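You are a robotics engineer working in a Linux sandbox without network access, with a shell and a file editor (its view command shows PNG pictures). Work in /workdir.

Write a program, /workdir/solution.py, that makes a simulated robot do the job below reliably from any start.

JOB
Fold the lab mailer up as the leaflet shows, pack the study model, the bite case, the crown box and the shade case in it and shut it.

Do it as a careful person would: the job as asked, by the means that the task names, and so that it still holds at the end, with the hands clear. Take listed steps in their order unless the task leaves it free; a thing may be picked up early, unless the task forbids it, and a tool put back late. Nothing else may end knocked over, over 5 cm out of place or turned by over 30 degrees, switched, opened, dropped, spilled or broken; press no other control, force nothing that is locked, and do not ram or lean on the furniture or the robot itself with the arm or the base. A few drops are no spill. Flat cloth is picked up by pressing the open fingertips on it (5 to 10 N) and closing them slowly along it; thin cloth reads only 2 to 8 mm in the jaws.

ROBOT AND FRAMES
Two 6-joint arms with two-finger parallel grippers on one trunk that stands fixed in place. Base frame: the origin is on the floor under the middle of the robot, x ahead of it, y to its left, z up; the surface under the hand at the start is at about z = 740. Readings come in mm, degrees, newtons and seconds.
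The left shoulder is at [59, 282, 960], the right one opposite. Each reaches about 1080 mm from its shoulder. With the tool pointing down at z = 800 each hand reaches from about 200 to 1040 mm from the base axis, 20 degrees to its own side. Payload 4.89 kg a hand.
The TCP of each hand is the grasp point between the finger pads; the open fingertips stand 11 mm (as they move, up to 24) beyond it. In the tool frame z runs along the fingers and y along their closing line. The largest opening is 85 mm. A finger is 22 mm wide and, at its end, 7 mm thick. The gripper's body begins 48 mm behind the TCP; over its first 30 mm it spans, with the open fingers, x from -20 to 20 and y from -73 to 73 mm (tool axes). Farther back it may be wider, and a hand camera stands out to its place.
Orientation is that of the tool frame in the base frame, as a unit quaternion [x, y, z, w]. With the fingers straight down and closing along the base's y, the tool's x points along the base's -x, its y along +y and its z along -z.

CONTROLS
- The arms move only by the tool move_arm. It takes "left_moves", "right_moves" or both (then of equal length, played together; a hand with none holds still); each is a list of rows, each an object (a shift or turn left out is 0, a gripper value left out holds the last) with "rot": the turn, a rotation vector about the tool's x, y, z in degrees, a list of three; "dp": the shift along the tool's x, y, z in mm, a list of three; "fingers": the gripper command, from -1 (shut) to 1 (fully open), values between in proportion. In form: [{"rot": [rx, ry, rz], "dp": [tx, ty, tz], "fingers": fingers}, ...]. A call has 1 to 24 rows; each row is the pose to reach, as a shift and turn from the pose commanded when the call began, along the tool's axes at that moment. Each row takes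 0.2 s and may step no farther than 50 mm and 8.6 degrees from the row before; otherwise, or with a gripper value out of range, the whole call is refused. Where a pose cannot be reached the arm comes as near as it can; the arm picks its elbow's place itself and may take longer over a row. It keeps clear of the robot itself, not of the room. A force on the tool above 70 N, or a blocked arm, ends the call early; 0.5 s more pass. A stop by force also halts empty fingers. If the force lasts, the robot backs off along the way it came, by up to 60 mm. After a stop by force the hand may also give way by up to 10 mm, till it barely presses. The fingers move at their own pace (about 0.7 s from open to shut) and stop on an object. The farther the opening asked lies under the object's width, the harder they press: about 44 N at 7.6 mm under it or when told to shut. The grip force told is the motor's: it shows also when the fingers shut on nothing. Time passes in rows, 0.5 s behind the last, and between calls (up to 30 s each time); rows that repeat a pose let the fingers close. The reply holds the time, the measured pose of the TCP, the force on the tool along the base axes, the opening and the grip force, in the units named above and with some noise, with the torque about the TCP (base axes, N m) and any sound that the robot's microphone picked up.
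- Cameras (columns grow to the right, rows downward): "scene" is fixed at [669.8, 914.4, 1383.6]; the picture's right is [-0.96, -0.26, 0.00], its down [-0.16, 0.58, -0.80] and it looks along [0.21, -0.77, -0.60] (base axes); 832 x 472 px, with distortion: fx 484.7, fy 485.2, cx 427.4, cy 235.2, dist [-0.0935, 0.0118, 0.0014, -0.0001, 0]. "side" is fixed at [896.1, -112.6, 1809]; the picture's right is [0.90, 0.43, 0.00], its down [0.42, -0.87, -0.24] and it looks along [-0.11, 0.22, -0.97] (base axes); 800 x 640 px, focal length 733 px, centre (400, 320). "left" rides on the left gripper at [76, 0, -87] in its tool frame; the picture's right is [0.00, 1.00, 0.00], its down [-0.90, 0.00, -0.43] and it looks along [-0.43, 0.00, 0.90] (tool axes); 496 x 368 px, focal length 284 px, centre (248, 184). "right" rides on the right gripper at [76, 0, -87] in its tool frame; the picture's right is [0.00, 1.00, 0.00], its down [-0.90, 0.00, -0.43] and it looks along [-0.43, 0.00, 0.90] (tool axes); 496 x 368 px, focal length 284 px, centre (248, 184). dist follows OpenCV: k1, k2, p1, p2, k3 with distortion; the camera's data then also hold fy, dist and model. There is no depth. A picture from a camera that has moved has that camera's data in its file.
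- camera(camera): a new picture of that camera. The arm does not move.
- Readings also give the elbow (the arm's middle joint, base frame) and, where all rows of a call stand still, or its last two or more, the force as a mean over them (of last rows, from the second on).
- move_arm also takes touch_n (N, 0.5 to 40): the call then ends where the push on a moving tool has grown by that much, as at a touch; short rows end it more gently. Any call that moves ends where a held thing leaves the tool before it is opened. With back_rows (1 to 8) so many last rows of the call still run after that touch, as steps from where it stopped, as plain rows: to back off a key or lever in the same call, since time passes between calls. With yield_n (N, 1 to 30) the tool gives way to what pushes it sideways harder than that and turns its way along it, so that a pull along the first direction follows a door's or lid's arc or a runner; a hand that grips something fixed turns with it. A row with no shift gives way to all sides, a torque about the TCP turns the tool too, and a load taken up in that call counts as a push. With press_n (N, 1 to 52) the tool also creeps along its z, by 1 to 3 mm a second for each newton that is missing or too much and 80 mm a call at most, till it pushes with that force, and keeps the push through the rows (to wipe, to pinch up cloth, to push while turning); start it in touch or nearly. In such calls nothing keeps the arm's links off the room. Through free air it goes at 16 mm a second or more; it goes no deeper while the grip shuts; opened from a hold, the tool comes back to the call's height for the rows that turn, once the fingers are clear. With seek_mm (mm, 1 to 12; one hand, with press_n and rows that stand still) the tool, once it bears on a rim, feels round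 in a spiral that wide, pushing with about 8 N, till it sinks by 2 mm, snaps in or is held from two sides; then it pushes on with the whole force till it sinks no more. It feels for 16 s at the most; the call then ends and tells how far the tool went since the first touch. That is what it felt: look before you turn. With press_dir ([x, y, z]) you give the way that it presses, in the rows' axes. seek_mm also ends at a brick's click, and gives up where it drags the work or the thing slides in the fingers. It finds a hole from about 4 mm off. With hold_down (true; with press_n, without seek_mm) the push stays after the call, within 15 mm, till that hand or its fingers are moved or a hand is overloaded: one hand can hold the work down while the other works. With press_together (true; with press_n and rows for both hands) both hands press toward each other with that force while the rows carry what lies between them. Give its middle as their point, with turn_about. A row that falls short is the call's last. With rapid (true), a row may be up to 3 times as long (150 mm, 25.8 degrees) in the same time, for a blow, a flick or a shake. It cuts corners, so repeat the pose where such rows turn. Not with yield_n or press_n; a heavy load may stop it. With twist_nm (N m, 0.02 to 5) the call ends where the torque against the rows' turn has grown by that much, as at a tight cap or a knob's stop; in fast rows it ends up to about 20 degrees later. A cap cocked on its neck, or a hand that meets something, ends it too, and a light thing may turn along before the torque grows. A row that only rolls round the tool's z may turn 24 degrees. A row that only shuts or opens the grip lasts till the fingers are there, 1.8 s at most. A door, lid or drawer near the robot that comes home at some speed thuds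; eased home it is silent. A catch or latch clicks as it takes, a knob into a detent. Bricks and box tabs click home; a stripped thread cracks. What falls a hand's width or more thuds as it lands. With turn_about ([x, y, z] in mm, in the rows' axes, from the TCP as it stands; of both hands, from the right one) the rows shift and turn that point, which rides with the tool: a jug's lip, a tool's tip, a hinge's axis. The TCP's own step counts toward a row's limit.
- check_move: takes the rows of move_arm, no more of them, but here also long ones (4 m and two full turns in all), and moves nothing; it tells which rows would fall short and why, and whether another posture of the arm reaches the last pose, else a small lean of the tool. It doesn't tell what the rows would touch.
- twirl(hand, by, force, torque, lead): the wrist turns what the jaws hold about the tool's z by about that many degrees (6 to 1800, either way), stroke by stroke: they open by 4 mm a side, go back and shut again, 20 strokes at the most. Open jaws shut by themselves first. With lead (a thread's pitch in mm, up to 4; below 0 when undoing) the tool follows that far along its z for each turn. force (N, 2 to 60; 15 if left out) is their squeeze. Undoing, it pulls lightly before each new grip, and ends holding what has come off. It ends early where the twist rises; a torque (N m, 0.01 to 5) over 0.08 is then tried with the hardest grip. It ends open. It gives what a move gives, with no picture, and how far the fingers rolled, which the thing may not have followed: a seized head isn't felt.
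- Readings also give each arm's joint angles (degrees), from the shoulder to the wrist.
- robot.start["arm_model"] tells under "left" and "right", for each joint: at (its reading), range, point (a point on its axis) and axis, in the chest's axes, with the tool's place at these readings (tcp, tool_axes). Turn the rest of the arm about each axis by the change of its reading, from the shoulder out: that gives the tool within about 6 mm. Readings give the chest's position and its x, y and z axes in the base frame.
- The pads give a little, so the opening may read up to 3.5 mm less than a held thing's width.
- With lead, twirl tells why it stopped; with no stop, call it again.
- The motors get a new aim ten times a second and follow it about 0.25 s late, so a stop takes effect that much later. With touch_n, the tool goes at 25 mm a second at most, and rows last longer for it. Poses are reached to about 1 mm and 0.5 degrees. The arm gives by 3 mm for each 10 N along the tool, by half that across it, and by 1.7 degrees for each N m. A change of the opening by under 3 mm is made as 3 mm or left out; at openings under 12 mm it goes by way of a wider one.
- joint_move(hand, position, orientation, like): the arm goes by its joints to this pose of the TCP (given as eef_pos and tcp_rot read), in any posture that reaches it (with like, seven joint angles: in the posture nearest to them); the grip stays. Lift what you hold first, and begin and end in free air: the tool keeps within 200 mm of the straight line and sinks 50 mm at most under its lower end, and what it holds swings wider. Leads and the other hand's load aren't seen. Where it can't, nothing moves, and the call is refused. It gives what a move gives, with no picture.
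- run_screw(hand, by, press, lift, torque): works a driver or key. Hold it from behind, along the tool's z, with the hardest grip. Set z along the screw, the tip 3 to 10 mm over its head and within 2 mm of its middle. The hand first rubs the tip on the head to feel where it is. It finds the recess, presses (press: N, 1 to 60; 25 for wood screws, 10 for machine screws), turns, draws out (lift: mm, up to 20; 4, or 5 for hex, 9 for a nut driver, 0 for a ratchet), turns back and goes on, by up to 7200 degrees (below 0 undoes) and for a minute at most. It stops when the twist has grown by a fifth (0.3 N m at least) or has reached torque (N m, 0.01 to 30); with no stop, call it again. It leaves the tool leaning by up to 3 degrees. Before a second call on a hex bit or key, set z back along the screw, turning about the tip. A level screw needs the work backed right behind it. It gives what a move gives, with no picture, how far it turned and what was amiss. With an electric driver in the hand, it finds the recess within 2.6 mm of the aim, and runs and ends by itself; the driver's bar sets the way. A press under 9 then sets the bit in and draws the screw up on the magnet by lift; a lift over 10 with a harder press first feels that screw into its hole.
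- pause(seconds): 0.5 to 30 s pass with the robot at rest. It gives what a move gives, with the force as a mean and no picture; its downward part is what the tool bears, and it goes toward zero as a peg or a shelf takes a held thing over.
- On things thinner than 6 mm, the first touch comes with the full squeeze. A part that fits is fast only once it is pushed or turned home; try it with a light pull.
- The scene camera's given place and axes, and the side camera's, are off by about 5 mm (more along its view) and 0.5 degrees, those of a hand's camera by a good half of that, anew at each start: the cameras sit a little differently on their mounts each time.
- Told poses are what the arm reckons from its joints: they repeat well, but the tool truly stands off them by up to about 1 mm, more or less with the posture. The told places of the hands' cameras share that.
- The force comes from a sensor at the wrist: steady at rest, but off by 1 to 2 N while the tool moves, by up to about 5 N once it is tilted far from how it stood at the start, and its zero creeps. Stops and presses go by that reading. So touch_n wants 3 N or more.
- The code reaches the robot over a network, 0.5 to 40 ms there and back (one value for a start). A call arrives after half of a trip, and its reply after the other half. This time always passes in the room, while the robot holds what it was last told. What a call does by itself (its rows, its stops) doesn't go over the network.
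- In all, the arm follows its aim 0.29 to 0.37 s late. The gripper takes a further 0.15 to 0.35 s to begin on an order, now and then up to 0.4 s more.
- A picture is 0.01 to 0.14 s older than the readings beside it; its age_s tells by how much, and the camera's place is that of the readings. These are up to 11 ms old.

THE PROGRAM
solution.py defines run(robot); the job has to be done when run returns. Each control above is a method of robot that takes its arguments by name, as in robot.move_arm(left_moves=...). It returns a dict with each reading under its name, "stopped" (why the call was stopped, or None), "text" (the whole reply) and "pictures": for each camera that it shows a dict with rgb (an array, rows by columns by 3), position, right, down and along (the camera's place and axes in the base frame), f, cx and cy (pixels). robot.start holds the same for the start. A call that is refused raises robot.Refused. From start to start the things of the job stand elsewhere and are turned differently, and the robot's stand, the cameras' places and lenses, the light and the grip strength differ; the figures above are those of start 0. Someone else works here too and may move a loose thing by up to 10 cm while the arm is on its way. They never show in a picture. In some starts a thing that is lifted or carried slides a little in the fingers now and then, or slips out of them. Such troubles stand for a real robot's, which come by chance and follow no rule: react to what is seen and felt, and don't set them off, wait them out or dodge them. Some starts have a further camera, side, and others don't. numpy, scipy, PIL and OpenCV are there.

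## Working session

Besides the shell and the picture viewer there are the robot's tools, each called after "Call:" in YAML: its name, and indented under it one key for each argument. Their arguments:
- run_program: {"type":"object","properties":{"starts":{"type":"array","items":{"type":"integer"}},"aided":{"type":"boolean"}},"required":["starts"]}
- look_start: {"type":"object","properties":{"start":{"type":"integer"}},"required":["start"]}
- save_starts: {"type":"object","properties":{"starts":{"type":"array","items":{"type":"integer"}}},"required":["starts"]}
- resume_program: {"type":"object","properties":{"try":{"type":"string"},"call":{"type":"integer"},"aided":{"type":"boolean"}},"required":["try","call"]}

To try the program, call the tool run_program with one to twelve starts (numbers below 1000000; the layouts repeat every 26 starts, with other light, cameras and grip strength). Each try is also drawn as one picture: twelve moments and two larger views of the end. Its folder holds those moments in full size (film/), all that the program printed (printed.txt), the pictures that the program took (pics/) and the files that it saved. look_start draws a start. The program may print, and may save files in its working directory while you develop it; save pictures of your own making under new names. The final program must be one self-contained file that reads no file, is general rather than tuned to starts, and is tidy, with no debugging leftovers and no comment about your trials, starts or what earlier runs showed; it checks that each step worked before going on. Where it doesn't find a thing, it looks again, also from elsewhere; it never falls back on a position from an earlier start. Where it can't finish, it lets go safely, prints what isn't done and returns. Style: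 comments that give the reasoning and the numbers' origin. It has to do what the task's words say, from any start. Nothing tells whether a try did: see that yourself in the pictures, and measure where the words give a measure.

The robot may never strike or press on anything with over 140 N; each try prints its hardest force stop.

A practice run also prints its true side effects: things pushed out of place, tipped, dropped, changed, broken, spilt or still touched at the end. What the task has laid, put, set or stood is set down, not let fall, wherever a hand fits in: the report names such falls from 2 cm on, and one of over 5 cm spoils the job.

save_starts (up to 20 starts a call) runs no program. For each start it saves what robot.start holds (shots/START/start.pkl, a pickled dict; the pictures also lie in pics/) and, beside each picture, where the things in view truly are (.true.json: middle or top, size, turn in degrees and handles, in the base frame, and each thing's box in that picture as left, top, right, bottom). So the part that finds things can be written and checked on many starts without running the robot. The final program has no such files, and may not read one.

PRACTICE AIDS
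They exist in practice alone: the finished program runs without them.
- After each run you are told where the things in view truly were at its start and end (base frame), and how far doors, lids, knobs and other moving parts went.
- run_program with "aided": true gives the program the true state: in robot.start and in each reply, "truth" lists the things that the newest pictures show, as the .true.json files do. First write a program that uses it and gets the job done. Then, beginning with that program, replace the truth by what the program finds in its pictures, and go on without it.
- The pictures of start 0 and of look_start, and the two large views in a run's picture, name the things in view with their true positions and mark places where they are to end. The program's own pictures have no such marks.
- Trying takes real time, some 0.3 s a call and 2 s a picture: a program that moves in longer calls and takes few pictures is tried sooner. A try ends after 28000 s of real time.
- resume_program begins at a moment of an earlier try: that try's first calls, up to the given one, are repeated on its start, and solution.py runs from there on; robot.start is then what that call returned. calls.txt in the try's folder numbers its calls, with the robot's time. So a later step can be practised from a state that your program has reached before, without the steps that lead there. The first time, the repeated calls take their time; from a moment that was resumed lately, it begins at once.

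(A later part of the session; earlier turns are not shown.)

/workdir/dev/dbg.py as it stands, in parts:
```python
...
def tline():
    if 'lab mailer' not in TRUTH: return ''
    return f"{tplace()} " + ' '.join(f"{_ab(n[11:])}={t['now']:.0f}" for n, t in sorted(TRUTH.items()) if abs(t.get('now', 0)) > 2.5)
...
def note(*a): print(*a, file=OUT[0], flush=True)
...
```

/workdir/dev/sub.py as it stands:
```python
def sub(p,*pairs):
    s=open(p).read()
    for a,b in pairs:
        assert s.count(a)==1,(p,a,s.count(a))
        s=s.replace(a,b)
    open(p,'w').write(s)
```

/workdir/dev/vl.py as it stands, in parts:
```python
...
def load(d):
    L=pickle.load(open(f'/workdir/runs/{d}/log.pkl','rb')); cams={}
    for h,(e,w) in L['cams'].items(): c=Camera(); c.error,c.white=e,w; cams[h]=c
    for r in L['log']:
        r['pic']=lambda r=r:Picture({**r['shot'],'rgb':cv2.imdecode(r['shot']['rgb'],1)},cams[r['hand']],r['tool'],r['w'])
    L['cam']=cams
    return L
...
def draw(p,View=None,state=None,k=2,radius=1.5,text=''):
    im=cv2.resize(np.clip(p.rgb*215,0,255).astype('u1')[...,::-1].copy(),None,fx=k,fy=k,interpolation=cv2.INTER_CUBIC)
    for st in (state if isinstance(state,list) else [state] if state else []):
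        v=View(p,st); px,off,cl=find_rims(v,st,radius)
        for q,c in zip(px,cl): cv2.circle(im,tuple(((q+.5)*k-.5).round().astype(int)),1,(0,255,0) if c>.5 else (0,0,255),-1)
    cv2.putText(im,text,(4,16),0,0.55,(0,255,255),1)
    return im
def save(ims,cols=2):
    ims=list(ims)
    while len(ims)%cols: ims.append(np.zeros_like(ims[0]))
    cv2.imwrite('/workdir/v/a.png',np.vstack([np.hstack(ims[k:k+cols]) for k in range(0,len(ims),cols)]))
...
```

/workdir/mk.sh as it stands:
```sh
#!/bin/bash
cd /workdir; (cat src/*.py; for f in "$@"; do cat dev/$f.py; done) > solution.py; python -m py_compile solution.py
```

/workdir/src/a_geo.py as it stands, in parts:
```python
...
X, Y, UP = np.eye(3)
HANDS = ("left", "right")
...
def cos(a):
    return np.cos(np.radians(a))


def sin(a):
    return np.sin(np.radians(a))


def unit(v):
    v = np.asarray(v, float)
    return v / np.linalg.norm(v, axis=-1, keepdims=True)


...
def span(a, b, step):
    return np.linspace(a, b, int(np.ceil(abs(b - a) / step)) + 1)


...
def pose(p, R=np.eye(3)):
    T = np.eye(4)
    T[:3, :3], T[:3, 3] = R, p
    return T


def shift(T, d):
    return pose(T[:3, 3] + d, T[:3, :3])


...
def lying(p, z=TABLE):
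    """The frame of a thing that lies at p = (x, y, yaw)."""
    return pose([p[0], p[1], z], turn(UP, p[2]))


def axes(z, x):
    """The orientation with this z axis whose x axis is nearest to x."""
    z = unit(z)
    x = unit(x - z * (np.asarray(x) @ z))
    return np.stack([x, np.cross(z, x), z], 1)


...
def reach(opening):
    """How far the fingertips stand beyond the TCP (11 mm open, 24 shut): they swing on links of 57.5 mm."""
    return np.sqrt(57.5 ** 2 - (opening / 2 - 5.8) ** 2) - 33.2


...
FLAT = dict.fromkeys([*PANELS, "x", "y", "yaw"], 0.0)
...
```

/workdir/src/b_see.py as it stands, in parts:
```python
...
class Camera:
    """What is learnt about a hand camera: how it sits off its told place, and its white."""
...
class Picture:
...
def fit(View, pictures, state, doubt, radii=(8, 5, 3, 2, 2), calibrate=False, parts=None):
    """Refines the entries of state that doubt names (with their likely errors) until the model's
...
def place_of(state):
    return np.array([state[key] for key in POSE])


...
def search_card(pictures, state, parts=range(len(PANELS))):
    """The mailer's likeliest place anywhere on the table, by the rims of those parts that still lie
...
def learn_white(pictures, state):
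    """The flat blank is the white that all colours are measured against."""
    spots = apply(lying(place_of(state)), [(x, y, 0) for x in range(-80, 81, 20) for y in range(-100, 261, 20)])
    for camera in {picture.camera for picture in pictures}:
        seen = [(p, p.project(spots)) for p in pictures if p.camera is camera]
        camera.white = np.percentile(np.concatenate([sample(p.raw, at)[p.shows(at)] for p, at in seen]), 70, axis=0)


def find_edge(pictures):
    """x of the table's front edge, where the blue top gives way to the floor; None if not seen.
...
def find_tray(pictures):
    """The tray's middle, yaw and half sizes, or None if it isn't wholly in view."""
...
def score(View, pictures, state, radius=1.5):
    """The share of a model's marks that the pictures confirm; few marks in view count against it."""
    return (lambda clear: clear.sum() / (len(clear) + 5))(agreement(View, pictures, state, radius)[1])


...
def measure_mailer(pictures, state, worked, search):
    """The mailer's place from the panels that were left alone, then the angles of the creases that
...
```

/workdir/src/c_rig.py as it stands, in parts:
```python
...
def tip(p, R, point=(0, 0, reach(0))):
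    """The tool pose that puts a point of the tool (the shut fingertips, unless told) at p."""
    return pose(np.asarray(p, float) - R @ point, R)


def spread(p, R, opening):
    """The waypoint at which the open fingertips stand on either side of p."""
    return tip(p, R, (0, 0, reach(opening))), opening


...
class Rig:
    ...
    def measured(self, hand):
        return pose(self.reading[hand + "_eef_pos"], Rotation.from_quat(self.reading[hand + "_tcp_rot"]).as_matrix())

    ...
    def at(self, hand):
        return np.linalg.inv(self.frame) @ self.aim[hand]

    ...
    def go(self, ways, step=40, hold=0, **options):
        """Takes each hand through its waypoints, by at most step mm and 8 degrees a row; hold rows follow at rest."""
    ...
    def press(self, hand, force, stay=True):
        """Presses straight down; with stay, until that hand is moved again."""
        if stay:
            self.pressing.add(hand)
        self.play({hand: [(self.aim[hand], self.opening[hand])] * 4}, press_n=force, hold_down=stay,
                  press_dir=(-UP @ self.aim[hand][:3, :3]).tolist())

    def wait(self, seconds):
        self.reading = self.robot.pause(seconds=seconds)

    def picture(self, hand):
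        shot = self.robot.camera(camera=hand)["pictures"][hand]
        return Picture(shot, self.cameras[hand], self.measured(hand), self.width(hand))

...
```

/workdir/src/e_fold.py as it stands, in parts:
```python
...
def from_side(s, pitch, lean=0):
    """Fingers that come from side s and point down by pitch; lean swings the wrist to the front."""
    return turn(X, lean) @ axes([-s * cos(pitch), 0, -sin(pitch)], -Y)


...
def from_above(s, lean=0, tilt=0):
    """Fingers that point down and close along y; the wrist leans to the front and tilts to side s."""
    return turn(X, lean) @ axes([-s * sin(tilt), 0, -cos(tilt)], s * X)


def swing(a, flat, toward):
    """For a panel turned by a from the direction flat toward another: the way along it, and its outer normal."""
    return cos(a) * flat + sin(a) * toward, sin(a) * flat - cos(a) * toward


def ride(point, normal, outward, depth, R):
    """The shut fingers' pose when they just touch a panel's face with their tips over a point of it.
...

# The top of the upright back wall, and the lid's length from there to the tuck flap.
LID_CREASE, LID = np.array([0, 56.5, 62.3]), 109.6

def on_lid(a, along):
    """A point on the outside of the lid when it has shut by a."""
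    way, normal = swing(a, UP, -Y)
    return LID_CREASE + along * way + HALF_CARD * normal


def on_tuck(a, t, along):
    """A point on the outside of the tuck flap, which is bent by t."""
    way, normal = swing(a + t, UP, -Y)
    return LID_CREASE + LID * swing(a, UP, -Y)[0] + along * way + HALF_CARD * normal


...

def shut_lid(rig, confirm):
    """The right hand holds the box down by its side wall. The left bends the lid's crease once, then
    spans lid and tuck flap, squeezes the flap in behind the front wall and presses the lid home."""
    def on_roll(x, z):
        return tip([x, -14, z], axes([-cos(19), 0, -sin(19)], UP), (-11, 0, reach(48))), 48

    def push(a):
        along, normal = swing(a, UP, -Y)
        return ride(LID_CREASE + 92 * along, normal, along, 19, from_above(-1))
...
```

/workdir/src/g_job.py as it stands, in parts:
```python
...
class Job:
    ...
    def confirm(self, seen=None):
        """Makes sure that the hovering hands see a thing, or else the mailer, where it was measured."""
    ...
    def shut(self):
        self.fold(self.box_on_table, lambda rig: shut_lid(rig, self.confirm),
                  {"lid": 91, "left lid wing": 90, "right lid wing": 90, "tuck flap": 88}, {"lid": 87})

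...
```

View /workdir/runs/048_start140/film.png

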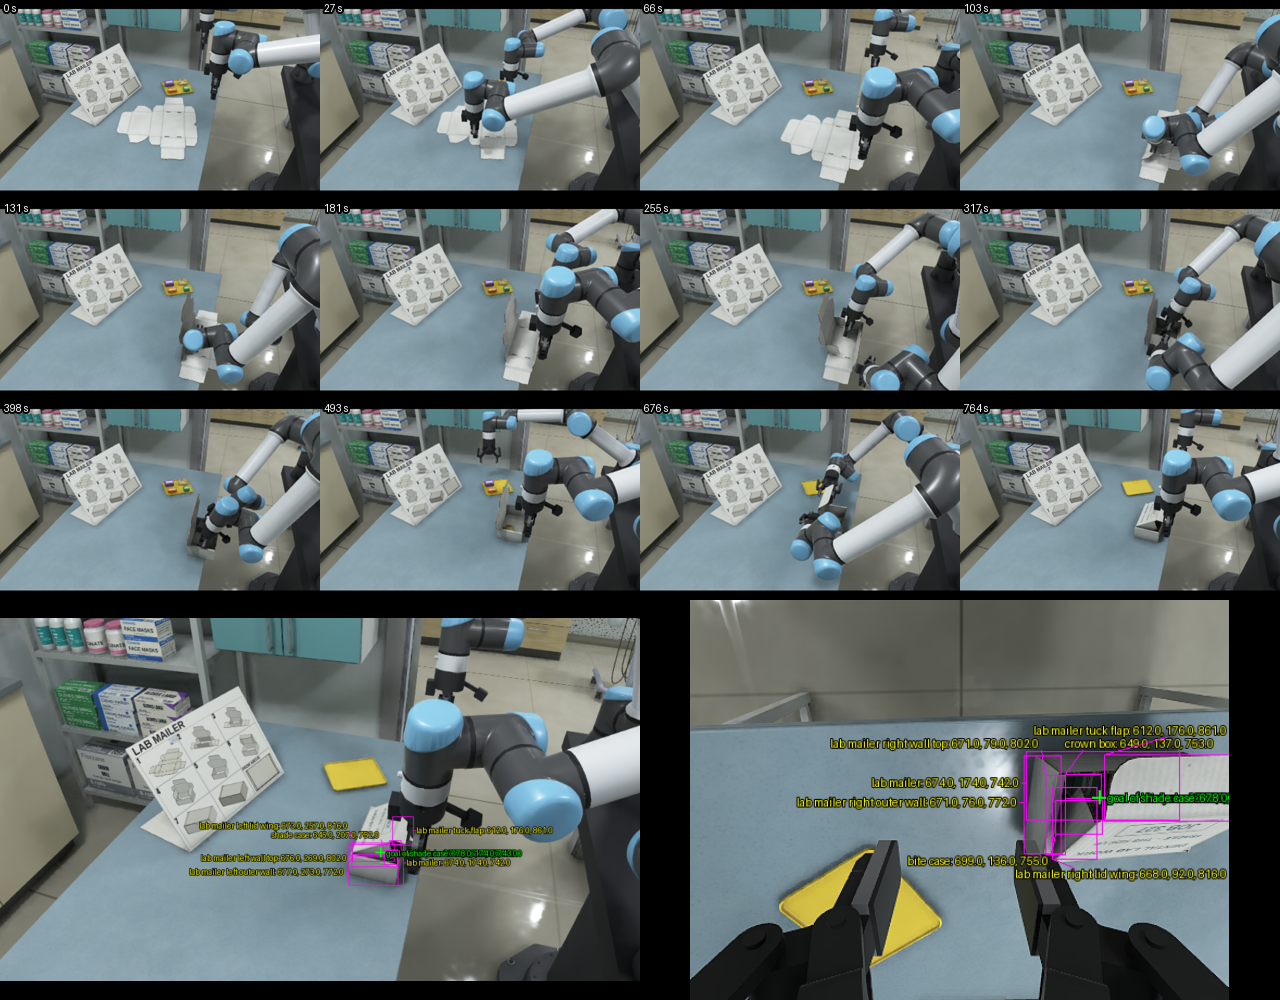

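```bash
cd /workdir; cp solution.py dev/final_048.txt; ls runs/048_start140 runs/048_start140/film; ls runs/048_start140/pics | tail -24; tail -52 runs/048_start140/calls.txt | cut -c1-260; cat dev/r1.py dev/r2.py
```

```text
runs/048_start140:
calls.txt
film
film.png
pics
printed.txt
solution.py

runs/048_start140/film:
00_0s.png
01_27s.png
02_66s.png
03_103s.png
04_131s.png
05_181s.png
06_255s.png
07_317s.png
08_398s.png
09_493s.png
10_676s.png
11_764s.png
350_right.json
350_right.png
362_right.json
362_right.png
365_right.json
365_right.png
368_left.json
368_left.png
369_right.json
369_right.png
390_left.json
390_left.png
393_left.json
393_left.png
394_right.json
394_right.png
413_left.json
413_left.png
415_left.json
415_left.png
418_left.json
418_left.png
420_left.json
420_left.png
322 626.1 s move_arm
323 630.8 s move_arm
324 630.8 s camera
325 630.9 s camera
326 632.2 s move_arm
327 634.3 s move_arm
328 636.8 s move_arm
329 641.1 s move_arm
330 648.8 s move_arm
331 650.5 s move_arm
332 651.6 s move_arm
333 655.3 s move_arm
334 659.3 s move_arm
335 662.9 s move_arm
336 667.2 s move_arm
337 671.4 s move_arm
338 673.9 s pause
339 676.0 s move_arm
340 677.7 s move_arm
341 678.8 s move_arm
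342 682.4 s move_arm
343 684.9 s move_arm
344 685.0 s camera
345 688.2 s move_arm
346 691.7 s move_arm
347 691.7 s camera
348 691.8 s camera
349 695.5 s move_arm
350 697.0 s move_arm
351 701.1 s move_arm
352 703.1 s move_arm
353 705.9 s move_arm
354 709.9 s move_arm
355 712.5 s move_arm
356 713.6 s move_arm
357 715.9 s move_arm
358 717.4 s move_arm
359 728.0 s pause
360 730.0 s move_arm
361 731.9 s move_arm
362 733.5 s move_arm
363 734.6 s move_arm
364 739.0 s move_arm
365 741.5 s move_arm
366 741.6 s camera
367 746.4 s move_arm
368 746.4 s camera
369 751.9 s move_arm
370 752.0 s camera
371 757.0 s move_arm
372 757.1 s camera
373 763.6 s move_arm

def restore(robot, path, n):
    d = pickle.load(open(f'/workdir/runs/{path}/log.pkl', 'rb'))
    job = Job(Spy(robot)); job.edge, job.tray = d['edge'], d['tray']
    for h, (e, w) in d['cams'].items(): job.rig.cameras[h].error[:] = e; job.rig.cameras[h].white = w
    job.box = [l for l in d['log'] if l['n'] <= n][-1]['box']
    job.rig.frame = lying(place_of(job.box))
    return job

def run(robot):
    job = restore(robot, '043_start109', 198); rig = job.rig; s = 1; side = 'right'
    rolled = {f"{side} outer wall": 90, f"{side} wall top": 91, f"{side} inner wall": 88, "back wall": 89, "front wall": 89}
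    least = {"back wall": 80, "front wall": 80, f"{side} outer wall": 85}
    job.survey(least, perhaps=rolled)
    job.fold(job.box_at_edge, lambda rig: roll_side(rig, job.confirm, s, job.box), rolled, least, latches=True)
```

```bash
cd /workdir && cat > dev/r3.py <<'EOF'

def run(robot):
    job = Job(Spy(robot)); rig = job.rig
    a, b = spread([175, 10, 150], from_side(1, 25), 48)[0][:3, 3], spread([-180, 20, 260], from_above(-1, 0, 30), 0)[0][:3, 3]
    A, B = rig.measured('right')[:3, 3], rig.measured('left')[:3, 3]
    c = lambda v: complex(*v[:2])
    r = (c(A) - c(B)) / (c(a) - c(b)); r /= abs(r); o = (c(A) + c(B)) / 2 - r * (c(a) + c(b)) / 2
    place = [o.real, o.imag, np.degrees(np.angle(r))]
    note('* used', place, tline())
    rig.frame = lying(place)
    play = rig.play
    def fine(paths, **o):
        if list(paths) == ['left'] and not o and NCALL[0] >= 6 and NCALL[0] < 28:
            p = paths['left']
            for i in range(0, len(p), 3): play({'left': p[i:i + 3]})
            rig.picture('right')
        else: return play(paths, **o)
    if FINE: rig.play = fine
    shut_lid(rig, lambda: None)
    note('* end', tline())
FINE = False
EOF
./mk.sh dbg r3
```

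```text
(no output)
```

Call:
resume_program:
  try: "048_start140"
  call: 348
  aided: true

```text
start 140: the program ran to its end; ended at 735 s after 15 calls; force stops 0; side effects: none; picture: runs/049_start140/film.png
truly, at the start (base frame, mm): lab mailer middle [762.0, 183.0, 741.0], turned -76.0 degrees; study model middle [806.0, -195.0, 759.0], turned 30.0 degrees; lab mailer inside top [766.0, 184.0, 743.0], turned -76.0 degrees; bite case middle [881.0, -152.0, 758.0], turned 30.0 degrees; crown box middle [765.0, -127.0, 756.0], turned 30.0 degrees; shade case middle [843.0, -87.0, 755.0], turned 30.0 degrees; lab mailer front wall middle [678.0, 162.0, 741.0], turned to 0.0 degrees (shut 90.0, open 0.0); lab mailer left front ear middle [650.0, 279.0, 741.0], turned to -0.0 degrees (shut 90.0, open 0.0); yellow job tray middle [826.0, -145.0, 745.0], turned 30.0 degrees; lab mailer left outer wall middle [731.0, 308.0, 741.0], turned to -0.0 degrees (shut 90.0, open 0.0); lab mailer right front ear middle [708.0, 46.0, 741.0], turned to -0.0 degrees (shut 90.0, open 0.0); lab mailer left wall top middle [722.0, 341.0, 741.0], turned to 0.0 degrees (shut 90.0, open 0.0); lab mailer left inner wall middle [714.0, 373.0, 741.0], turned to 0.0 degrees (shut 90.0, open 0.0); lab mailer right outer wall middle [793.0, 58.0, 741.0], turned to -0.0 degrees (shut 90.0, open 0.0); lab mailer back wall middle [847.0, 204.0, 741.0], turned to -0.0 degrees (shut 90.0, open 0.0); lab mailer left back ear middle [816.0, 320.0, 741.0], turned to 0.0 degrees (shut 90.0, open 0.0)
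truly, at the end (base frame, mm): lab mailer middle [668.0, 174.0, 742.0], turned -89.0 degrees; study model middle [684.0, 210.0, 756.0], turned 92.0 degrees; lab mailer inside top [672.0, 174.0, 743.0], turned -89.0 degrees; bite case middle [695.0, 138.0, 755.0], turned 92.0 degrees; crown box middle [645.0, 136.0, 753.0], turned 2.0 degrees; shade case middle [638.0, 206.0, 752.0], turned 92.0 degrees; lab mailer right wall top middle [670.0, 79.0, 802.0], turned to 95.0 degrees (shut 90.0, open 0.0); lab mailer right outer wall middle [670.0, 76.0, 772.0], turned to 89.6 degrees (shut 90.0, open 0.0); lab mailer right inner wall middle [670.0, 82.0, 772.0], turned to 85.4 degrees (shut 90.0, open 0.0); lab mailer right front ear middle [638.0, 79.0, 771.0], turned to 89.5 degrees (shut 90.0, open 0.0); lab mailer right lid wing middle [670.0, 93.0, 778.0], turned to 103.3 degrees (shut 90.0, open 0.0); lab mailer right back ear middle [701.0, 80.0, 770.0], turned to 89.5 degrees (shut 90.0, open 0.0); lab mailer left wall top middle [666.0, 270.0, 802.0], turned to 91.4 degrees (shut 90.0, open 0.0); lab mailer left front ear middle [634.0, 269.0, 771.0], turned to 89.5 degrees (shut 90.0, open 0.0); lab mailer left lid wing middle [667.0, 257.0, 778.0], turned to 100.2 degrees (shut 90.0, open 0.0); lab mailer lid middle [668.0, 174.0, 800.0], turned to 91.3 degrees (shut 90.0, open 0.0)
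truly, parts that move: lab mailer front wall turns from 90 (shut) to 0 (open) degrees: 0 at the start, -1.1 to 139.8 on the way, 89.3 at the end; lab mailer left front ear turns from 90 (shut) to 0 (open) degrees: -0 at the start, -10.2 to 159.7 on the way, 89.5 at the end; lab mailer left outer wall turns from 90 (shut) to 0 (open) degrees: -0 at the start, -0 to 91 on the way, 89.5 at the end; lab mailer right front ear turns from 90 (shut) to 0 (open) degrees: -0 at the start, -10.2 to 160.9 on the way, 89.5 at the end; lab mailer left wall top turns from 90 (shut) to 0 (open) degrees: 0 at the start, 0 to 92.9 on the way, 91.4 at the end; lab mailer left inner wall turns from 90 (shut) to 0 (open) degrees: 0 at the start, 0 to 109.7 on the way, 87.8 at the end; lab mailer right outer wall turns from 90 (shut) to 0 (open) degrees: -0 at the start, -0 to 90.5 on the way, 89.6 at the end; lab mailer back wall turns from 90 (shut) to 0 (open) degrees: -0 at the start, -0.2 to 142.1 on the way, 91.3 at the end
```

```bash
cd /workdir && sed -E 's/(L|R)(BE|FE|IW|OW|WT)=[0-9]+ //g' runs/049_start140/trace.txt | cut -c1-220; cat runs/049_start140/calls.txt | tail -16; python - <<'EOF'
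import cv2,numpy as np
d='/workdir/runs/048_start140/pics/'
ims=[cv2.imread(d+f'{n}.png') for n in ('390_left','393_left','394_right','413_left','415_left','418_left')]
cv2.imwrite('/workdir/v/a.png',np.vstack([np.hstack(ims[:3]),np.hstack(ims[3:])]))
EOF
```

```text
* used [671.1233491856597, 175.25452796034884, np.float64(-88.41346835233844)] [668. 174. -89.] BW=90 LLW=100 RLW=104 TF=51
[1] t=693 shut_lid:1173  [668. 174. -89.] BW=90 LLW=100 RLW=104 TF=51 | F [ 0.7 -1.1 -0.8] [-0.4  0.2 -6.4] w 0.0 47.5 0.0 tcp [686.4 -18.7 898.8]
[2] t=697 shut_lid:1176  [668. 174. -89.] BW=90 FW=90 LLW=100 RLW=104 TF=51 | F [ 0.7  0.3 -0.5] [-0.3 -0.3 -7.2] w 0.0 47.5 0.0 tcp [660.2  63.3 824.1]
[3] t=698 shut_lid:1178  [668. 174. -89.] BW=90 FW=90 LLW=100 RLW=104 TF=51 | F [ 1.   0.2 -0.1] [-2.7  0.3 25.3] w 0.0 48.4 0.9 tcp [660.4  63.1 820.6]
[4] t=702 shut_lid:1179  [668. 174. -89.] BW=90 FW=90 LLW=100 lid=59 RLW=106 TF=51 | F [2.8 0.8 1.7] [-2.2  0.8 25.7] w 0.0 48.4 1.3 tcp [660.5  62.9 820.5]
[5] t=705 shut_lid:1180  [668. 174. -89.] BW=91 FW=90 LLW=100 lid=58 RLW=105 TF=51 | F [ 0.9  0.1 -0.2] [-2.3  0.5 25.5] w 63.6 48.4 1.4 tcp [660.5  62.9 820.5]
[6] t=707 shut_lid:1184  [668. 174. -89.] BW=91 FW=90 LLW=100 lid=39 RLW=104 TF=54 | F [0.3 0.  1.4] [-1.3  1.1 25.9] w 51.9 48.8 1.8 tcp [660.5  62.9 820.5]
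[7] t=711 shut_lid:1185  [668. 174. -89.] BW=91 FW=90 LLW=100 lid=63 RLW=103 TF=116 | F [-9.4  0.3  4.9] [-0.8  0.8 24.9] w 41.1 48.8 1.0 tcp [660.6  62.9 820.6]
[8] t=714 shut_lid:1186  [668. 174. -89.] BW=91 FW=90 LLW=100 lid=69 RLW=103 TF=115 | F [-6.6  0.1  7.3] [-1.   1.1 25. ] w 38.5 48.8 1.2 tcp [660.6  62.9 820.6]
[9] t=715 shut_lid:1188  [668. 174. -89.] BW=91 FW=89 LLW=100 lid=64 RLW=103 TF=103 | F [1.3 0.  3.4] [-1.4  1.1 25.5] w 59.6 48.8 1.1 tcp [660.6  62.9 820.6]
[10] t=717 shut_lid:1189  [668. 174. -89.] BW=91 FW=89 LLW=100 lid=85 RLW=103 TF=95 | F [2.9 0.4 2.4] [-1.6  0.9 25.9] w 63.6 48.4 1.5 tcp [660.6  62.9 820.6]
[11] t=719 shut_lid:1190  [668. 174. -89.] BW=91 FW=89 LLW=100 lid=91 RLW=103 TF=88 | F [-0.3 -0.2  3.3] [-1.4  0.8 25.7] w 62.7 48.4 1.5 tcp [660.6  62.9 820.6]
[12] t=729 shut_lid:1191  [668. 174. -89.] BW=91 FW=89 LLW=100 lid=91 RLW=103 TF=88 | F [-0.3 -0.4  3.2] [-1.1  0.9 25.6] w 62.7 48.4 0.9 tcp [660.6  62.9 820.6]
[13] t=732 shut_lid:1192  [668. 174. -89.] BW=91 FW=89 LLW=100 lid=91 RLW=103 TF=88 | F [ 0.7 -0.3 -0.4] [-1.5  0.7 25.6] w 62.7 48.8 0.9 tcp [660.6  62.9 820.6]
[14] t=733 shut_lid:1193  [668. 174. -89.] BW=91 FW=89 LLW=100 lid=91 RLW=103 TF=88 | F [ 0.7 -0.4 -0.3] [-0.2  0.1 -8. ] w 62.7 47.5 0.1 tcp [660.4  63.8 828.3]
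[15] t=735 shut_lid:1193  [668. 174. -89.] BW=91 FW=89 LLW=100 lid=91 RLW=103 TF=88 | F [ 0.5 -0.2 -0.2] [-0.4 -0.1 -7.9] w 62.7 47.5 0.1 tcp [661.4   3.6 881.5]
* end [668. 174. -89.] BW=91 FW=89 LLW=100 lid=91 RLW=103 TF=88
348 691.8 s camera
349 693.1 s move_arm
350 696.9 s move_arm
351 698.4 s move_arm
352 702.5 s move_arm
353 705.4 s move_arm
354 707.3 s move_arm
355 710.6 s move_arm
356 714.0 s move_arm
357 715.0 s move_arm
358 717.3 s move_arm
359 718.8 s move_arm
360 729.4 s pause
361 731.5 s move_arm
362 733.4 s move_arm
363 734.9 s move_arm
```

View /workdir/v/a.png

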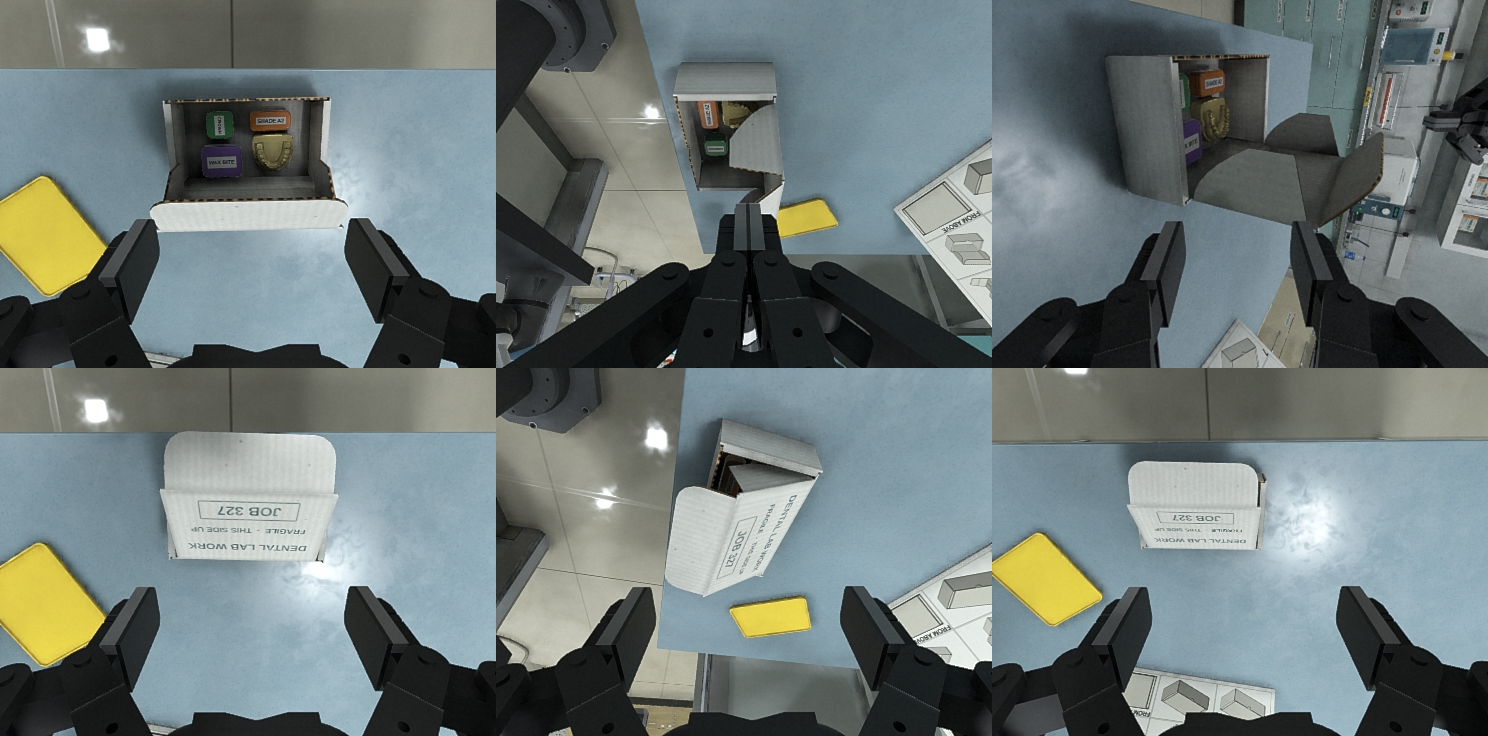

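```bash
cd /workdir && for d in runs/042_start*; do grep -E '^\*.*survey' $d/trace.txt | tail -4 | cut -c1-140; echo; done; cat runs/048_start140/pics/390_left.json; for d in runs/04[37]_start*; do grep -E '^\*.*survey' $d/trace.txt | tail -4 | grep -oE '\[[ 0-9.]+ +[0-9.]+ +-[0-9. ]+\]' | tr '\n' ' '; echo ${d: -3}; done
```

```text
* [285] survey x1 q=0.72 [710.3 175.4 -89.9] err [ 0.3 -1.6  0.1] 
* [323] survey x1 q=0.75 [710.6 175.4 -89.9] err [ 0.6 -1.6  0.1] 
* [349] survey x1 q=0.92 [713.3 174.9 -89.5] err [ 0.3 -1.1  0.5] LLW=100/99 RLW=104/104 TF=51/53
* [371] survey x1 q=0.92 [710.8 175.6 -89.8] err [-2.2 -0.4  0.2] lid=92/90

* [303] survey x1 q=0.73 [663.2 175.2 -89.5] err [-0.8 -1.8  0.5] 
* [333] survey x1 q=0.72 [663.3 175.3 -89.4] err [-0.7 -1.7  0.6] 
* [359] survey x1 q=0.85 [667.8 175.1 -89.4] err [ 1.8 -0.9  0.6] LLW=100/99 RLW=103/104 TF=51/52
* [382] survey x1 q=0.92 [664.  175.4 -90.2] err [-2.  -0.6 -0.2] lid=93/91

* [299] survey x1 q=0.80 [660.8 174.1 -90. ] err [ 0.8 -0.9 -0. ] 
* [329] survey x1 q=0.76 [660.9 173.9 -90.1] err [ 0.9 -1.1 -0.1] 
* [355] survey x1 q=0.90 [664.8 174.8 -89.6] err [ 1.8 -0.2  0.4] LLW=103/103 RLW=104/104 TF=50/52
* [377] survey x1 q=0.93 [662.8 175.2 -89.8] err [-0.2  0.2  0.2] lid=93/91

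* [342] survey x1 q=0.77 [661.7 174.8 -89.7] err [-0.3 -1.2  0.3] 
* [372] survey x1 q=0.79 [662.  174.8 -89.7] err [-0.  -1.2  0.3] 
* [398] survey x1 q=0.91 [665.9 174.5 -89.4] err [ 0.9 -0.5 -0.4] LLW=99/99 RLW=104/104 TF=52/54
* [420] survey x1 q=0.94 [663.6 176.1 -90. ] err [-1.4  0.1 -1. ] lid=92/90

* [308] survey x1 q=0.74 [663.7 173.5 -90.7] err [-1.3  0.5 -0.7] 
* [338] survey x1 q=0.73 [663.6 173.5 -90.7] err [-1.4  0.5 -0.7] 
* [364] survey x1 q=0.80 [665.3 171.8 -91.1] err [ 0.3  0.8 -0.1] LLW=101/99 RLW=104/104 TF=52/53
* [387] survey x1 q=0.88 [662.1 172.1 -91. ] err [-2.9  1.1  0. ] lid=95/91

* [310] survey x1 q=0.75 [660.6 175.  -90. ] err [ 0.6 -1.   0. ] 
* [340] survey x1 q=0.75 [661.  175.2 -90. ] err [ 1.  -0.8 -0. ] 
* [366] survey x1 q=0.87 [666.3 175.1 -89.9] err [1.3 0.1 0.1] LLW=103/103 RLW=104/104 TF=53/54
* [389] survey x1 q=0.86 [664.1 175.9 -90.5] err [-0.9  0.9 -0.5] lid=93/91

{"position": [602.9, 176.0, 1145.9], "right": [-0.0044, 1.0, 0.0004], "down": [0.9555, 0.0042, 0.2948], "along": [0.2948, 0.0016, -0.9556], "f": 283.8, "cx": 248.0, "cy": 184.0, "age_s": 0.03}109
[711.  174.7 -90.1] [711.1 174.8 -90.1] [714.1 174.6 -90. ] [711.5 174.7 -90.3] 110
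[662.4 174.4 -90. ] [662.5 174.4 -90. ] [667.  173.1 -89.2] [664.7 173.5 -89.6] 111
[663.  174.  -90.3] [663.4 174.2 -90.4] [667.7 173.5 -90.6] [665.6 173.8 -90.7] 112
[662.3 174.8 -90.2] [662.6 174.6 -90.2] [668.6 172.6 -89.4] [666.  173.2 -89.5] 113
[663.1 175.1 -88.8] [661.6 174.9 -89.4] 114
[665.5 174.3 -90. ] [665.6 174.3 -90. ] [670.  174.9 -89.1] [667.7 174.7 -90. ] 115
[664.  175.5 -90. ] [664.2 175.2 -89.9] [668.4 174.9 -89.6] [666.3 175.1 -89.9] 116
[711.1 175.5 -89.9] [711.5 176.2 -89.9] [716.4 174.8 -89.7] [713.9 175.7 -90. ] 117
[664.4 175.1 -89.6] [664.5 175.3 -89.6] [670.8 174.6 -89.1] [667.7 174.6 -89.5] 118
[712.9 175.4 -90.1] [712.8 175.  -89.9] [717.2 174.8 -89.8] [715.4 175.1 -90.3] 119
[663.3 173.7 -90.1] [663.3 173.6 -90.1] [668.2 173.5 -89.7] [665.6 173.6 -90.8] 120
[661.7 174.8 -89.7] [661.4 174.9 -89.7] [665.  173.5 -89.5] [662.6 173.4 -89.8] 121
[661.9 236.8 -90. ] [664.7 175.7 -89.6] [670.6 175.2 -89.2] [668.5 175.1 -89.8] 122
[663.4 174.8 -89.6] [663.7 174.8 -89.5] [667.  174.1 -89.2] [664.  174.1 -89.5] 123
[663.5 175.  -90.3] [663.6 174.9 -90.3] [668.1 173.2 -90.5] [665.4 173.3 -90.9] 124
[712.5 173.2 -90.4] [712.6 173.2 -90.3] [712.4 172.8 -90.3] [712.7 172.9 -90.4] 125
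[664.6 175.4 -89.5] [664.6 175.3 -89.5] [669.6 173.9 -89. ] [667.4 173.9 -89.5] 126
[664.7 174.1 -90.2] [664.4 174.  -90.2] [669.6 172.7 -89.3] [667.3 172.7 -89.7] 127
[713.5 174.3 -90.1] [713.7 174.2 -90.1] [718.9 172.9 -89.4] [716.6 173.3 -89.7] 128
[662.8 173.8 -89.7] [663.5 173.6 -89.6] [668.1 174.  -89.7] [664.8 174.8 -89.9] 129
[660.5 174.7 -89.8] [660.5 174.9 -89.9] [664.3 174.2 -89.4] [662.  174.2 -89.9] 130
[662.4 175.1 -89.6] [662.7 174.9 -89.6] [666.9 174.8 -89.4] [664.3 174.8 -89.9] 131
[662.4 175.5 -90.1] [662.6 175.4 -90. ] [667.1 174.1 -89.3] [664.7 173.9 -89.5] 132
```

```bash
cd /workdir && for d in runs/042_start*; do grep -E '^\[.*shut_lid' $d/trace.txt | tail -12 | head -8 | sed -E 's/.*(lid=[0-9]+).*(TF=[0-9]+) \| F (\[[^]]*\]).* w ([0-9.]+).*/\1 \2 \3 w\4;/' | tr '\n' ' '; echo; done; cat dev/t8.py | head -70; grep -n "def \|class " dev/replica.py
```

```text
lid=60 TF=53 [1.7 0.2 2.2] w0.0; lid=30 TF=53 [0.3 0.  0.2] w64.4; lid=36 TF=61 [-0.8  0.3  2.6] w51.7; lid=54 TF=115 [-4.4 -1.8  3.5] w39.6; lid=66 TF=113 [-4.1  0.2  5.7] w38.4; lid=65 TF=103 [1.5 0.7 3.5] w59.7; lid=84 TF=95 [1.5 0.  2.6] w62.7; lid=90 TF=90 [1.2 0.2 3.3] w62.7; 
lid=29 TF=52 [ 0.2  0.6 -0.7] w64.4; lid=34 TF=63 [-0.6  1.1  1.6] w51.5; lid=56 TF=116 [-6.2 -0.7  4.1] w39.4; lid=63 TF=116 [-1.2 -1.   2.3] w40.2; lid=67 TF=116 [-6.3 -2.7  5.9] w39.4; lid=66 TF=103 [ 2.  -1.6  3.1] w58.9; lid=85 TF=94 [0.9 0.5 2.6] w62.0; lid=91 TF=88 [1.7 0.6 3.2] w62.4; 
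lid=59 TF=52 [0.8 0.7 1.5] w0.0; lid=30 TF=52 [0.5 0.8 0.3] w64.0; lid=35 TF=62 [-0.6  1.6  1.1] w51.2; lid=55 TF=115 [-6.8  0.1  3.6] w39.9; lid=66 TF=115 [-5.3  0.2  5. ] w38.0; lid=64 TF=103 [0.4 0.2 2.8] w59.2; lid=84 TF=95 [1.  0.7 1.9] w62.4; lid=91 TF=89 [-0.1  0.4  2.4] w62.4; 
lid=59 TF=54 [1.6 0.2 1.4] w0.0; lid=30 TF=54 [-0.4  0.   0.1] w63.9; lid=34 TF=64 [-1.6  0.2  1.8] w52.1; lid=56 TF=116 [-7.5  0.8  3. ] w38.8; lid=66 TF=115 [-4.6 -0.3  4.5] w38.4; lid=64 TF=104 [ 1.1 -0.6  2.5] w59.2; lid=84 TF=95 [0.3 0.8 2.3] w62.3; lid=90 TF=90 [ 0.  -0.4  2.7] w62.3; 
lid=29 TF=53 [ 0.3  0.3 -0.5] w64.0; lid=36 TF=60 [-0.2  0.2  1.9] w51.9; lid=56 TF=115 [-6.   0.7  2.9] w39.8; lid=66 TF=113 [-2.1  0.4  1.3] w37.1; lid=69 TF=113 [-7.7 -0.4  6.1] w37.4; lid=70 TF=102 [-0.4 -0.2 -0.5] w58.9; lid=86 TF=94 [1.6 0.2 3.1] w62.4; lid=91 TF=88 [-0.6  2.1  2.8] w62.0; 
lid=30 TF=54 [-0.1 -0.1 -0.5] w63.6; lid=35 TF=64 [-0.6 -0.3  0.7] w52.0; lid=56 TF=115 [-8.   2.   5.2] w38.4; lid=64 TF=115 [-4.3  2.8  4.1] w39.6; lid=68 TF=115 [-7.   3.6  7.2] w38.7; lid=66 TF=103 [-0.2  1.8  3.4] w59.5; lid=86 TF=93 [ 0.3 -0.3  2.1] w62.8; lid=91 TF=88 [-0.1  0.6  3.6] w62.8; 
# final code on the replica, vision replaced by truth
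import sys,glob,traceback; sys.path.insert(0,'/workdir/dev')
import replica
for f in sorted(glob.glob('/workdir/src/*.py')): exec(compile(open(f).read(),f,'exec'))
np.set_printoptions(precision=1,suppress=True,linewidth=200)
e=int(sys.argv[1]); P0=[float(v) for v in sys.argv[2:5]] if len(sys.argv)>4 else [e+35,260,-90]
its={'study model':([789,-324,753],[58,52,26],-22),'bite case':([868,-357,752],[56,44,24],-22),'crown box':([816,-250,750],[36,36,20],-22),'shade case':([896,-287,749],[56,26,18],-22)}
sim=replica.Sim(lying(P0),e,items=its); sim.shot=lambda *a,**k:0
_m=sim.move_arm
def mv(**k):
    n=len(sim.latched); r=_m(**k)
    if len(sim.latched)>n: r['text']='heard: click, click'
    return r
sim.move_arm=mv
def tr(): return {t['name']:t for t in sim.reply()['truth']}
def tbox():
    t=tr(); m=t['lab mailer']; return dict(FLAT,x=m['centre'][0],y=m['centre'][1],yaw=m['yaw'],**{n:t['lab mailer '+n]['now'] for n in PANELS if n!='base'})
Rig.picture=lambda s,h:None
search_card=lambda *a:tbox(); fit=lambda V,p,s,*a,**k:s; score=lambda *a:1; learn_white=lambda *a:0
find_edge=lambda p:e; find_tray=lambda p:np.array([842,-305,-22,85,75.])
has_slid=lambda *a:False
def measure_mailer(*a): sim.report('survey'); return tbox()
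def search_thing(p,n,z,*k):
    m=tr()[n]; return 1,dict(name=n,x=m['centre'][0],y=m['centre'][1],z=z,yaw=m['yaw'],swell=0)
_w=Rig.wait; Rig.wait=lambda s,t:_w(s,min(t,6))
run(sim); sim.report('end')
7:def rect(x0,x1,y0,y1): return [(x0,y0),(x1,y0),(x1,y1),(x0,y1)]
8:def panels():
26:def prism(yz,xr): return [(x,y,z) for y,z in yz for x in xr]
27:def bar(a,b,r,xr):
29:def build(B,edge,items):
31:    def geom(name,v,o=(0,0,0),extra=''):
36:    def body(n):
69:def wq(w):  # link angle for an opening
71:def segdist(a,b,c,d):
74:def capsules(h,q):
78:class Refused(Exception): pass
79:class Sim:
81:    def __init__(s,B,edge=590,items={},fat=0.96,start=S):
90:    def place(s,h,T,w,q=None):
96:    def preset(s,**ang):
101:    def aim(s,h,T):
103:    def crease(s):
114:    def frame(s,n): b=s.d.body(n); return pose(b.xpos*1000,b.xmat.reshape(3,3))
115:    def local(s,n,p): return (np.linalg.inv(s.frame('base'))@s.frame(n)@np.r_[np.array(p)-[*PAN[n][1],0],1])[:3]
116:    def forces(s):
126:    def tick(s):
130:    def wait(s,t):
132:    def note(s,k,v,lim):
134:    def reach(s,h,T):
140:    def clear(s):
149:    def move_arm(s,left_moves=None,right_moves=None,touch_n=None,press_n=None,press_dir=None,hold_down=False,**kw):
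180:    def pause(s,seconds): s.wait(seconds); return s.reply()
181:    def camera(s,camera): s.n+=1; r=s.reply(); r['pictures']={camera:None}; return r
182:    def reply(s,stop=None):
193:    def report(s,tag,view=None):
202:    def shot(s,tag,az=-60,el=25,dist=520,at=(0,20,60),W=400,H=320):
214:    def film(s,cols=4,out='/workdir/v/sim.png'):
```

```bash
cd /workdir && cat > /tmp/e4.py <<'EOF'
import sys; sys.path.insert(0,'/workdir/dev')
from sub import sub
s=open('/workdir/src/e_fold.py').read()
s=s[:s.index('def shut_lid')]+'''def ease_lid(rig, box):
    """Bends the lid's crease so that it rests at about 30 degrees, where the jaws can span lid and tuck flap."""
    def push(a):
        along, normal = swing(a, UP, -Y)
        return ride(LID_CREASE + 92 * along, normal, along, 19, from_above(-1))

    def lift(a, offset=0):
        """The front finger's pad lies against the end of the tuck flap."""
        R = from_above(-1, np.interp(a, [0, 55], [15, 40]))
        return tip(on_tuck(a, box["tuck flap"], TUCK) + offset, R, (0, -35, reach(70) - 18)), 70

    if box["lid"] < 38:
        rig.go({"left": [push(a) for a in span(-10, 62, 6)]}, hold=2)
        way_out = [push(a) for a in span(62, 26, 12)]
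    else:
        rig.go({"left": [lift(box["lid"], (0, -35, 80)), lift(box["lid"], (0, -30, 0))]})
        rig.go({"left": [lift(a) for a in span(box["lid"], -5, 5)]}, step=15, hold=3)
        way_out = [*(lift(a) for a in span(-5, 40, 8)), lift(40, (0, -30, 0)), lift(40, (0, -30, 70))]
    rig.go({"left": [*way_out, spread([0, 0, 205], from_above(-1), 64)]})


def tuck_in(rig):
    """Spans lid and tuck flap, squeezes the flap in and lowers its end behind the front wall."""
    def span_both(a, t, on_flap, on_top, slack=0):
        """Front finger on the flap and back finger on the lid, each that far from the crease between them."""
        back = on_lid(a, LID - on_top)
        across = back - on_tuck(a, t, on_flap)
        opening = np.linalg.norm(across) + slack
        lean = np.degrees(np.arctan2(across[2], across[1]))
        return spread(back - unit(across) * opening / 2, from_above(-1, lean), opening)

    # The flap must be bent before the lid passes 60 degrees, or its end lands on the front wall.
    # It lags 12 degrees behind the fingertips, which are aimed further by as much.
    squeeze = [span_both(38 + 15 * k, 60 + 63 * k, 40, 16 + 20 * k) for k in span(0, 1, 0.1)]
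    rig.go({"left": [(shift(squeeze[0][0], 25 * UP), squeeze[0][1]), squeeze[0]]}, step=12)
    rig.go({"left": squeeze}, hold=2)
    rig.go({"left": [span_both(a, 123, np.interp(a, [55, 68], [40, 28]), np.interp(a, [55, 65], [36, 40]))
                     for a in span(53, 68, 2)]}, hold=1)
    rig.go({"left": span_both(68, 123, 28, 40, 22)}, hold=1)


def shut_lid(rig, confirm, box):
    """The right hand holds the box down by its side wall. The left tucks the flap in and presses the lid home."""
    def on_roll(x, z):
        # The fingers lie nearly level, so that their upper corners stay 3 mm clear of the passing lid.
        return tip([x, -14, z], axes([-cos(13), 0, -sin(13)], UP), (-11, 0, reach(48))), 48

    def back_jaw(a, height=0):
        R = from_above(-1, np.interp(a, [68, 86], [18, 6]))
        return spread(on_lid(a, np.interp(a, [68, 86], [70, 80])) - 31 * R[:, 1] + height * UP, R, 62)

    rig.go({"right": spread([175, 10, 150], from_side(1, 25), 48),
            "left": spread([-180, 20, 260], from_above(-1, 0, 30), 0)}, hold=2)
    confirm()
    rig.go({"right": [on_roll(150, 110), on_roll(96.5, 85), on_roll(96.5, 67)],
            "left": spread([0, 90, 240], from_above(-1), 0)})
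    rig.press("right", 25)
    # A lid rests beyond 62 degrees only if its flap is behind the front wall already.
    if box["lid"] < 62:
        ease_lid(rig, box)
        tuck_in(rig)
    else:
        rig.go({"left": [back_jaw(70, height) for height in (80, 20, 10)]})
    rig.go({"left": [back_jaw(a) for a in span(70, 87, 3)]}, hold=1)
    rig.press("left", 12, stay=False)
    rig.wait(10)
    rig.go({"left": shift(rig.at("left"), 40 * UP)}, step=6)
    rig.go({"right": shift(rig.at("right"), [60, 0, 60]), "left": shift(rig.at("left"), [-100, 0, 100])})
'''
open('/workdir/src/e_fold.py','w').write(s)
sub('/workdir/src/e_fold.py',
('''# The top of the upright back wall, and the lid's length from there to the tuck flap.
LID_CREASE, LID = np.array([0, 56.5, 62.3]), 109.6''','''# The top of the upright back wall, and the lengths of lid and tuck flap.
LID_CREASE, LID, TUCK = np.array([0, 56.5, 62.3]), 109.6, 55.7'''))
sub('/workdir/src/g_job.py',
('''shut_lid(rig, self.confirm),
                  {"lid": 91, "left lid wing": 90, "right lid wing": 90, "tuck flap": 88}, {"lid": 87})''',
'''shut_lid(rig, self.confirm, self.box),
                  {"lid": 91, "tuck flap": 88}, {"lid": 87, "tuck flap": 0})'''))
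EOF
python /tmp/e4.py
cat > dev/cl.py <<'EOF'

import json, glob as _glob
def clean_pic(path, cams, w=85):
    j = json.load(open(path[:-4] + '.json')); hand = path[:-4].split('_')[-1]
    C = pose(j['position'], np.stack([j['right'], j['down'], j['along']], 1))
    M = pose((76, 0, -87), np.stack([(0, 1, 0), unit((-.9, 0, -.43)), unit((-.43, 0, .9))], 1))
    return Picture({**j, 'rgb': cv2.imread(path)[..., ::-1]}, cams[hand], C @ np.linalg.inv(M), w)
def clean_files(d): return [f for f in sorted(_glob.glob(f'/workdir/runs/{d}/pics/*.png')) if '/000_' not in f and f[-7:-4] in ('eft', 'ght')]
def clean_calib(d, cams):
    ps = [clean_pic(f, cams) for f in clean_files(d)[:6]]
    box = fit(CardView, ps, search_card(ps[:2], FLAT), dict(x=30, y=30, yaw=10), (12, 10, 8, 5, 3, 2, 2), calibrate=True)
    learn_white(ps, box)
    return find_edge(ps), find_tray(ps)
MADE = {**FLAT, 'back wall': 90, 'front wall': 90, 'tuck flap': 52, **{f'{s} {n}': a for s in HANDS for n, a in (('outer wall', 90), ('wall top', 91), ('inner wall', 88), ('front ear', 90), ('back ear', 90), ('lid wing', 101))}}
EOF
cat > /tmp/q2.py <<'EOF'
exec(open('/workdir/dev/vl.py').read()); exec(open('/workdir/dev/cl.py').read())
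d='048_start140'; cams={h:Camera() for h in HANDS}; print(clean_calib(d,cams))
F=clean_files(d); P=[clean_pic(f,cams) for f in F[-7:]]
b=measure_mailer(P[:1],dict(MADE,x=664,y=174,yaw=-90),['left lid wing','right lid wing','tuck flap'],False)
print(place_of(b),{k:round(float(v),1) for k,v in b.items()},score(CardView,P[:1],b))
ims=[draw(P[0],CardView,b)]
for k in (4,5):
  for wing in (90,101):
    c=measure_mailer(P[3:k],{**b,'lid':91,'tuck flap':88,'left lid wing':wing,'right lid wing':wing},['lid','tuck flap'],False)
    print(k,wing,place_of(c),c['lid'],c['tuck flap'],score(CardView,P[3:k],c))
  ims.append(draw(P[k-1],CardView,c))
t=dict(b,x=674,y=174,yaw=-92,lid=54); t['tuck flap']=43.5
ims.append(draw(P[3],CardView,t)); print([score(CardView,[p],t) for p in P[3:]])
save(ims)
EOF
python /tmp/q2.py
```

```text
(np.float64(571.0), array([ 824.7, -144.7,   29.7,   85.6,   75.4]))
[667.7 174.9 -88.4] {'base': 0.0, 'front wall': 89.9, 'back wall': 89.8, 'lid': -0.1, 'tuck flap': 125.0, 'left front ear': 90.0, 'left back ear': 90.0, 'left lid wing': 102.6, 'left outer wall': 89.6, 'left wall top': 91.0, 'left inner wall': 88.0, 'right front ear': 90.0, 'right back ear': 90.0, 'right lid wing': 103.4, 'right outer wall': 89.7, 'right wall top': 91.0, 'right inner wall': 88.0, 'x': 667.7, 'y': 174.9, 'yaw': -88.4} 0.834333
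4 90 [673.8 174.3 -91.5] 56.567165439343 39.34621191650394 0.7647703
4 101 [673.8 174.3 -91.5] 56.567165439343 39.34621191650394 0.7647703
5 90 [667.7 174.3 -91.7] 54.60019550178175 54.69252841718389 0.8067944
5 101 [668.1 174.6 -91.8] 55.28802767702334 52.70102513914346 0.8211408
[np.float32(0.457228), np.float32(0.5588214), np.float32(0.42657077), np.float32(0.4750321)]
```

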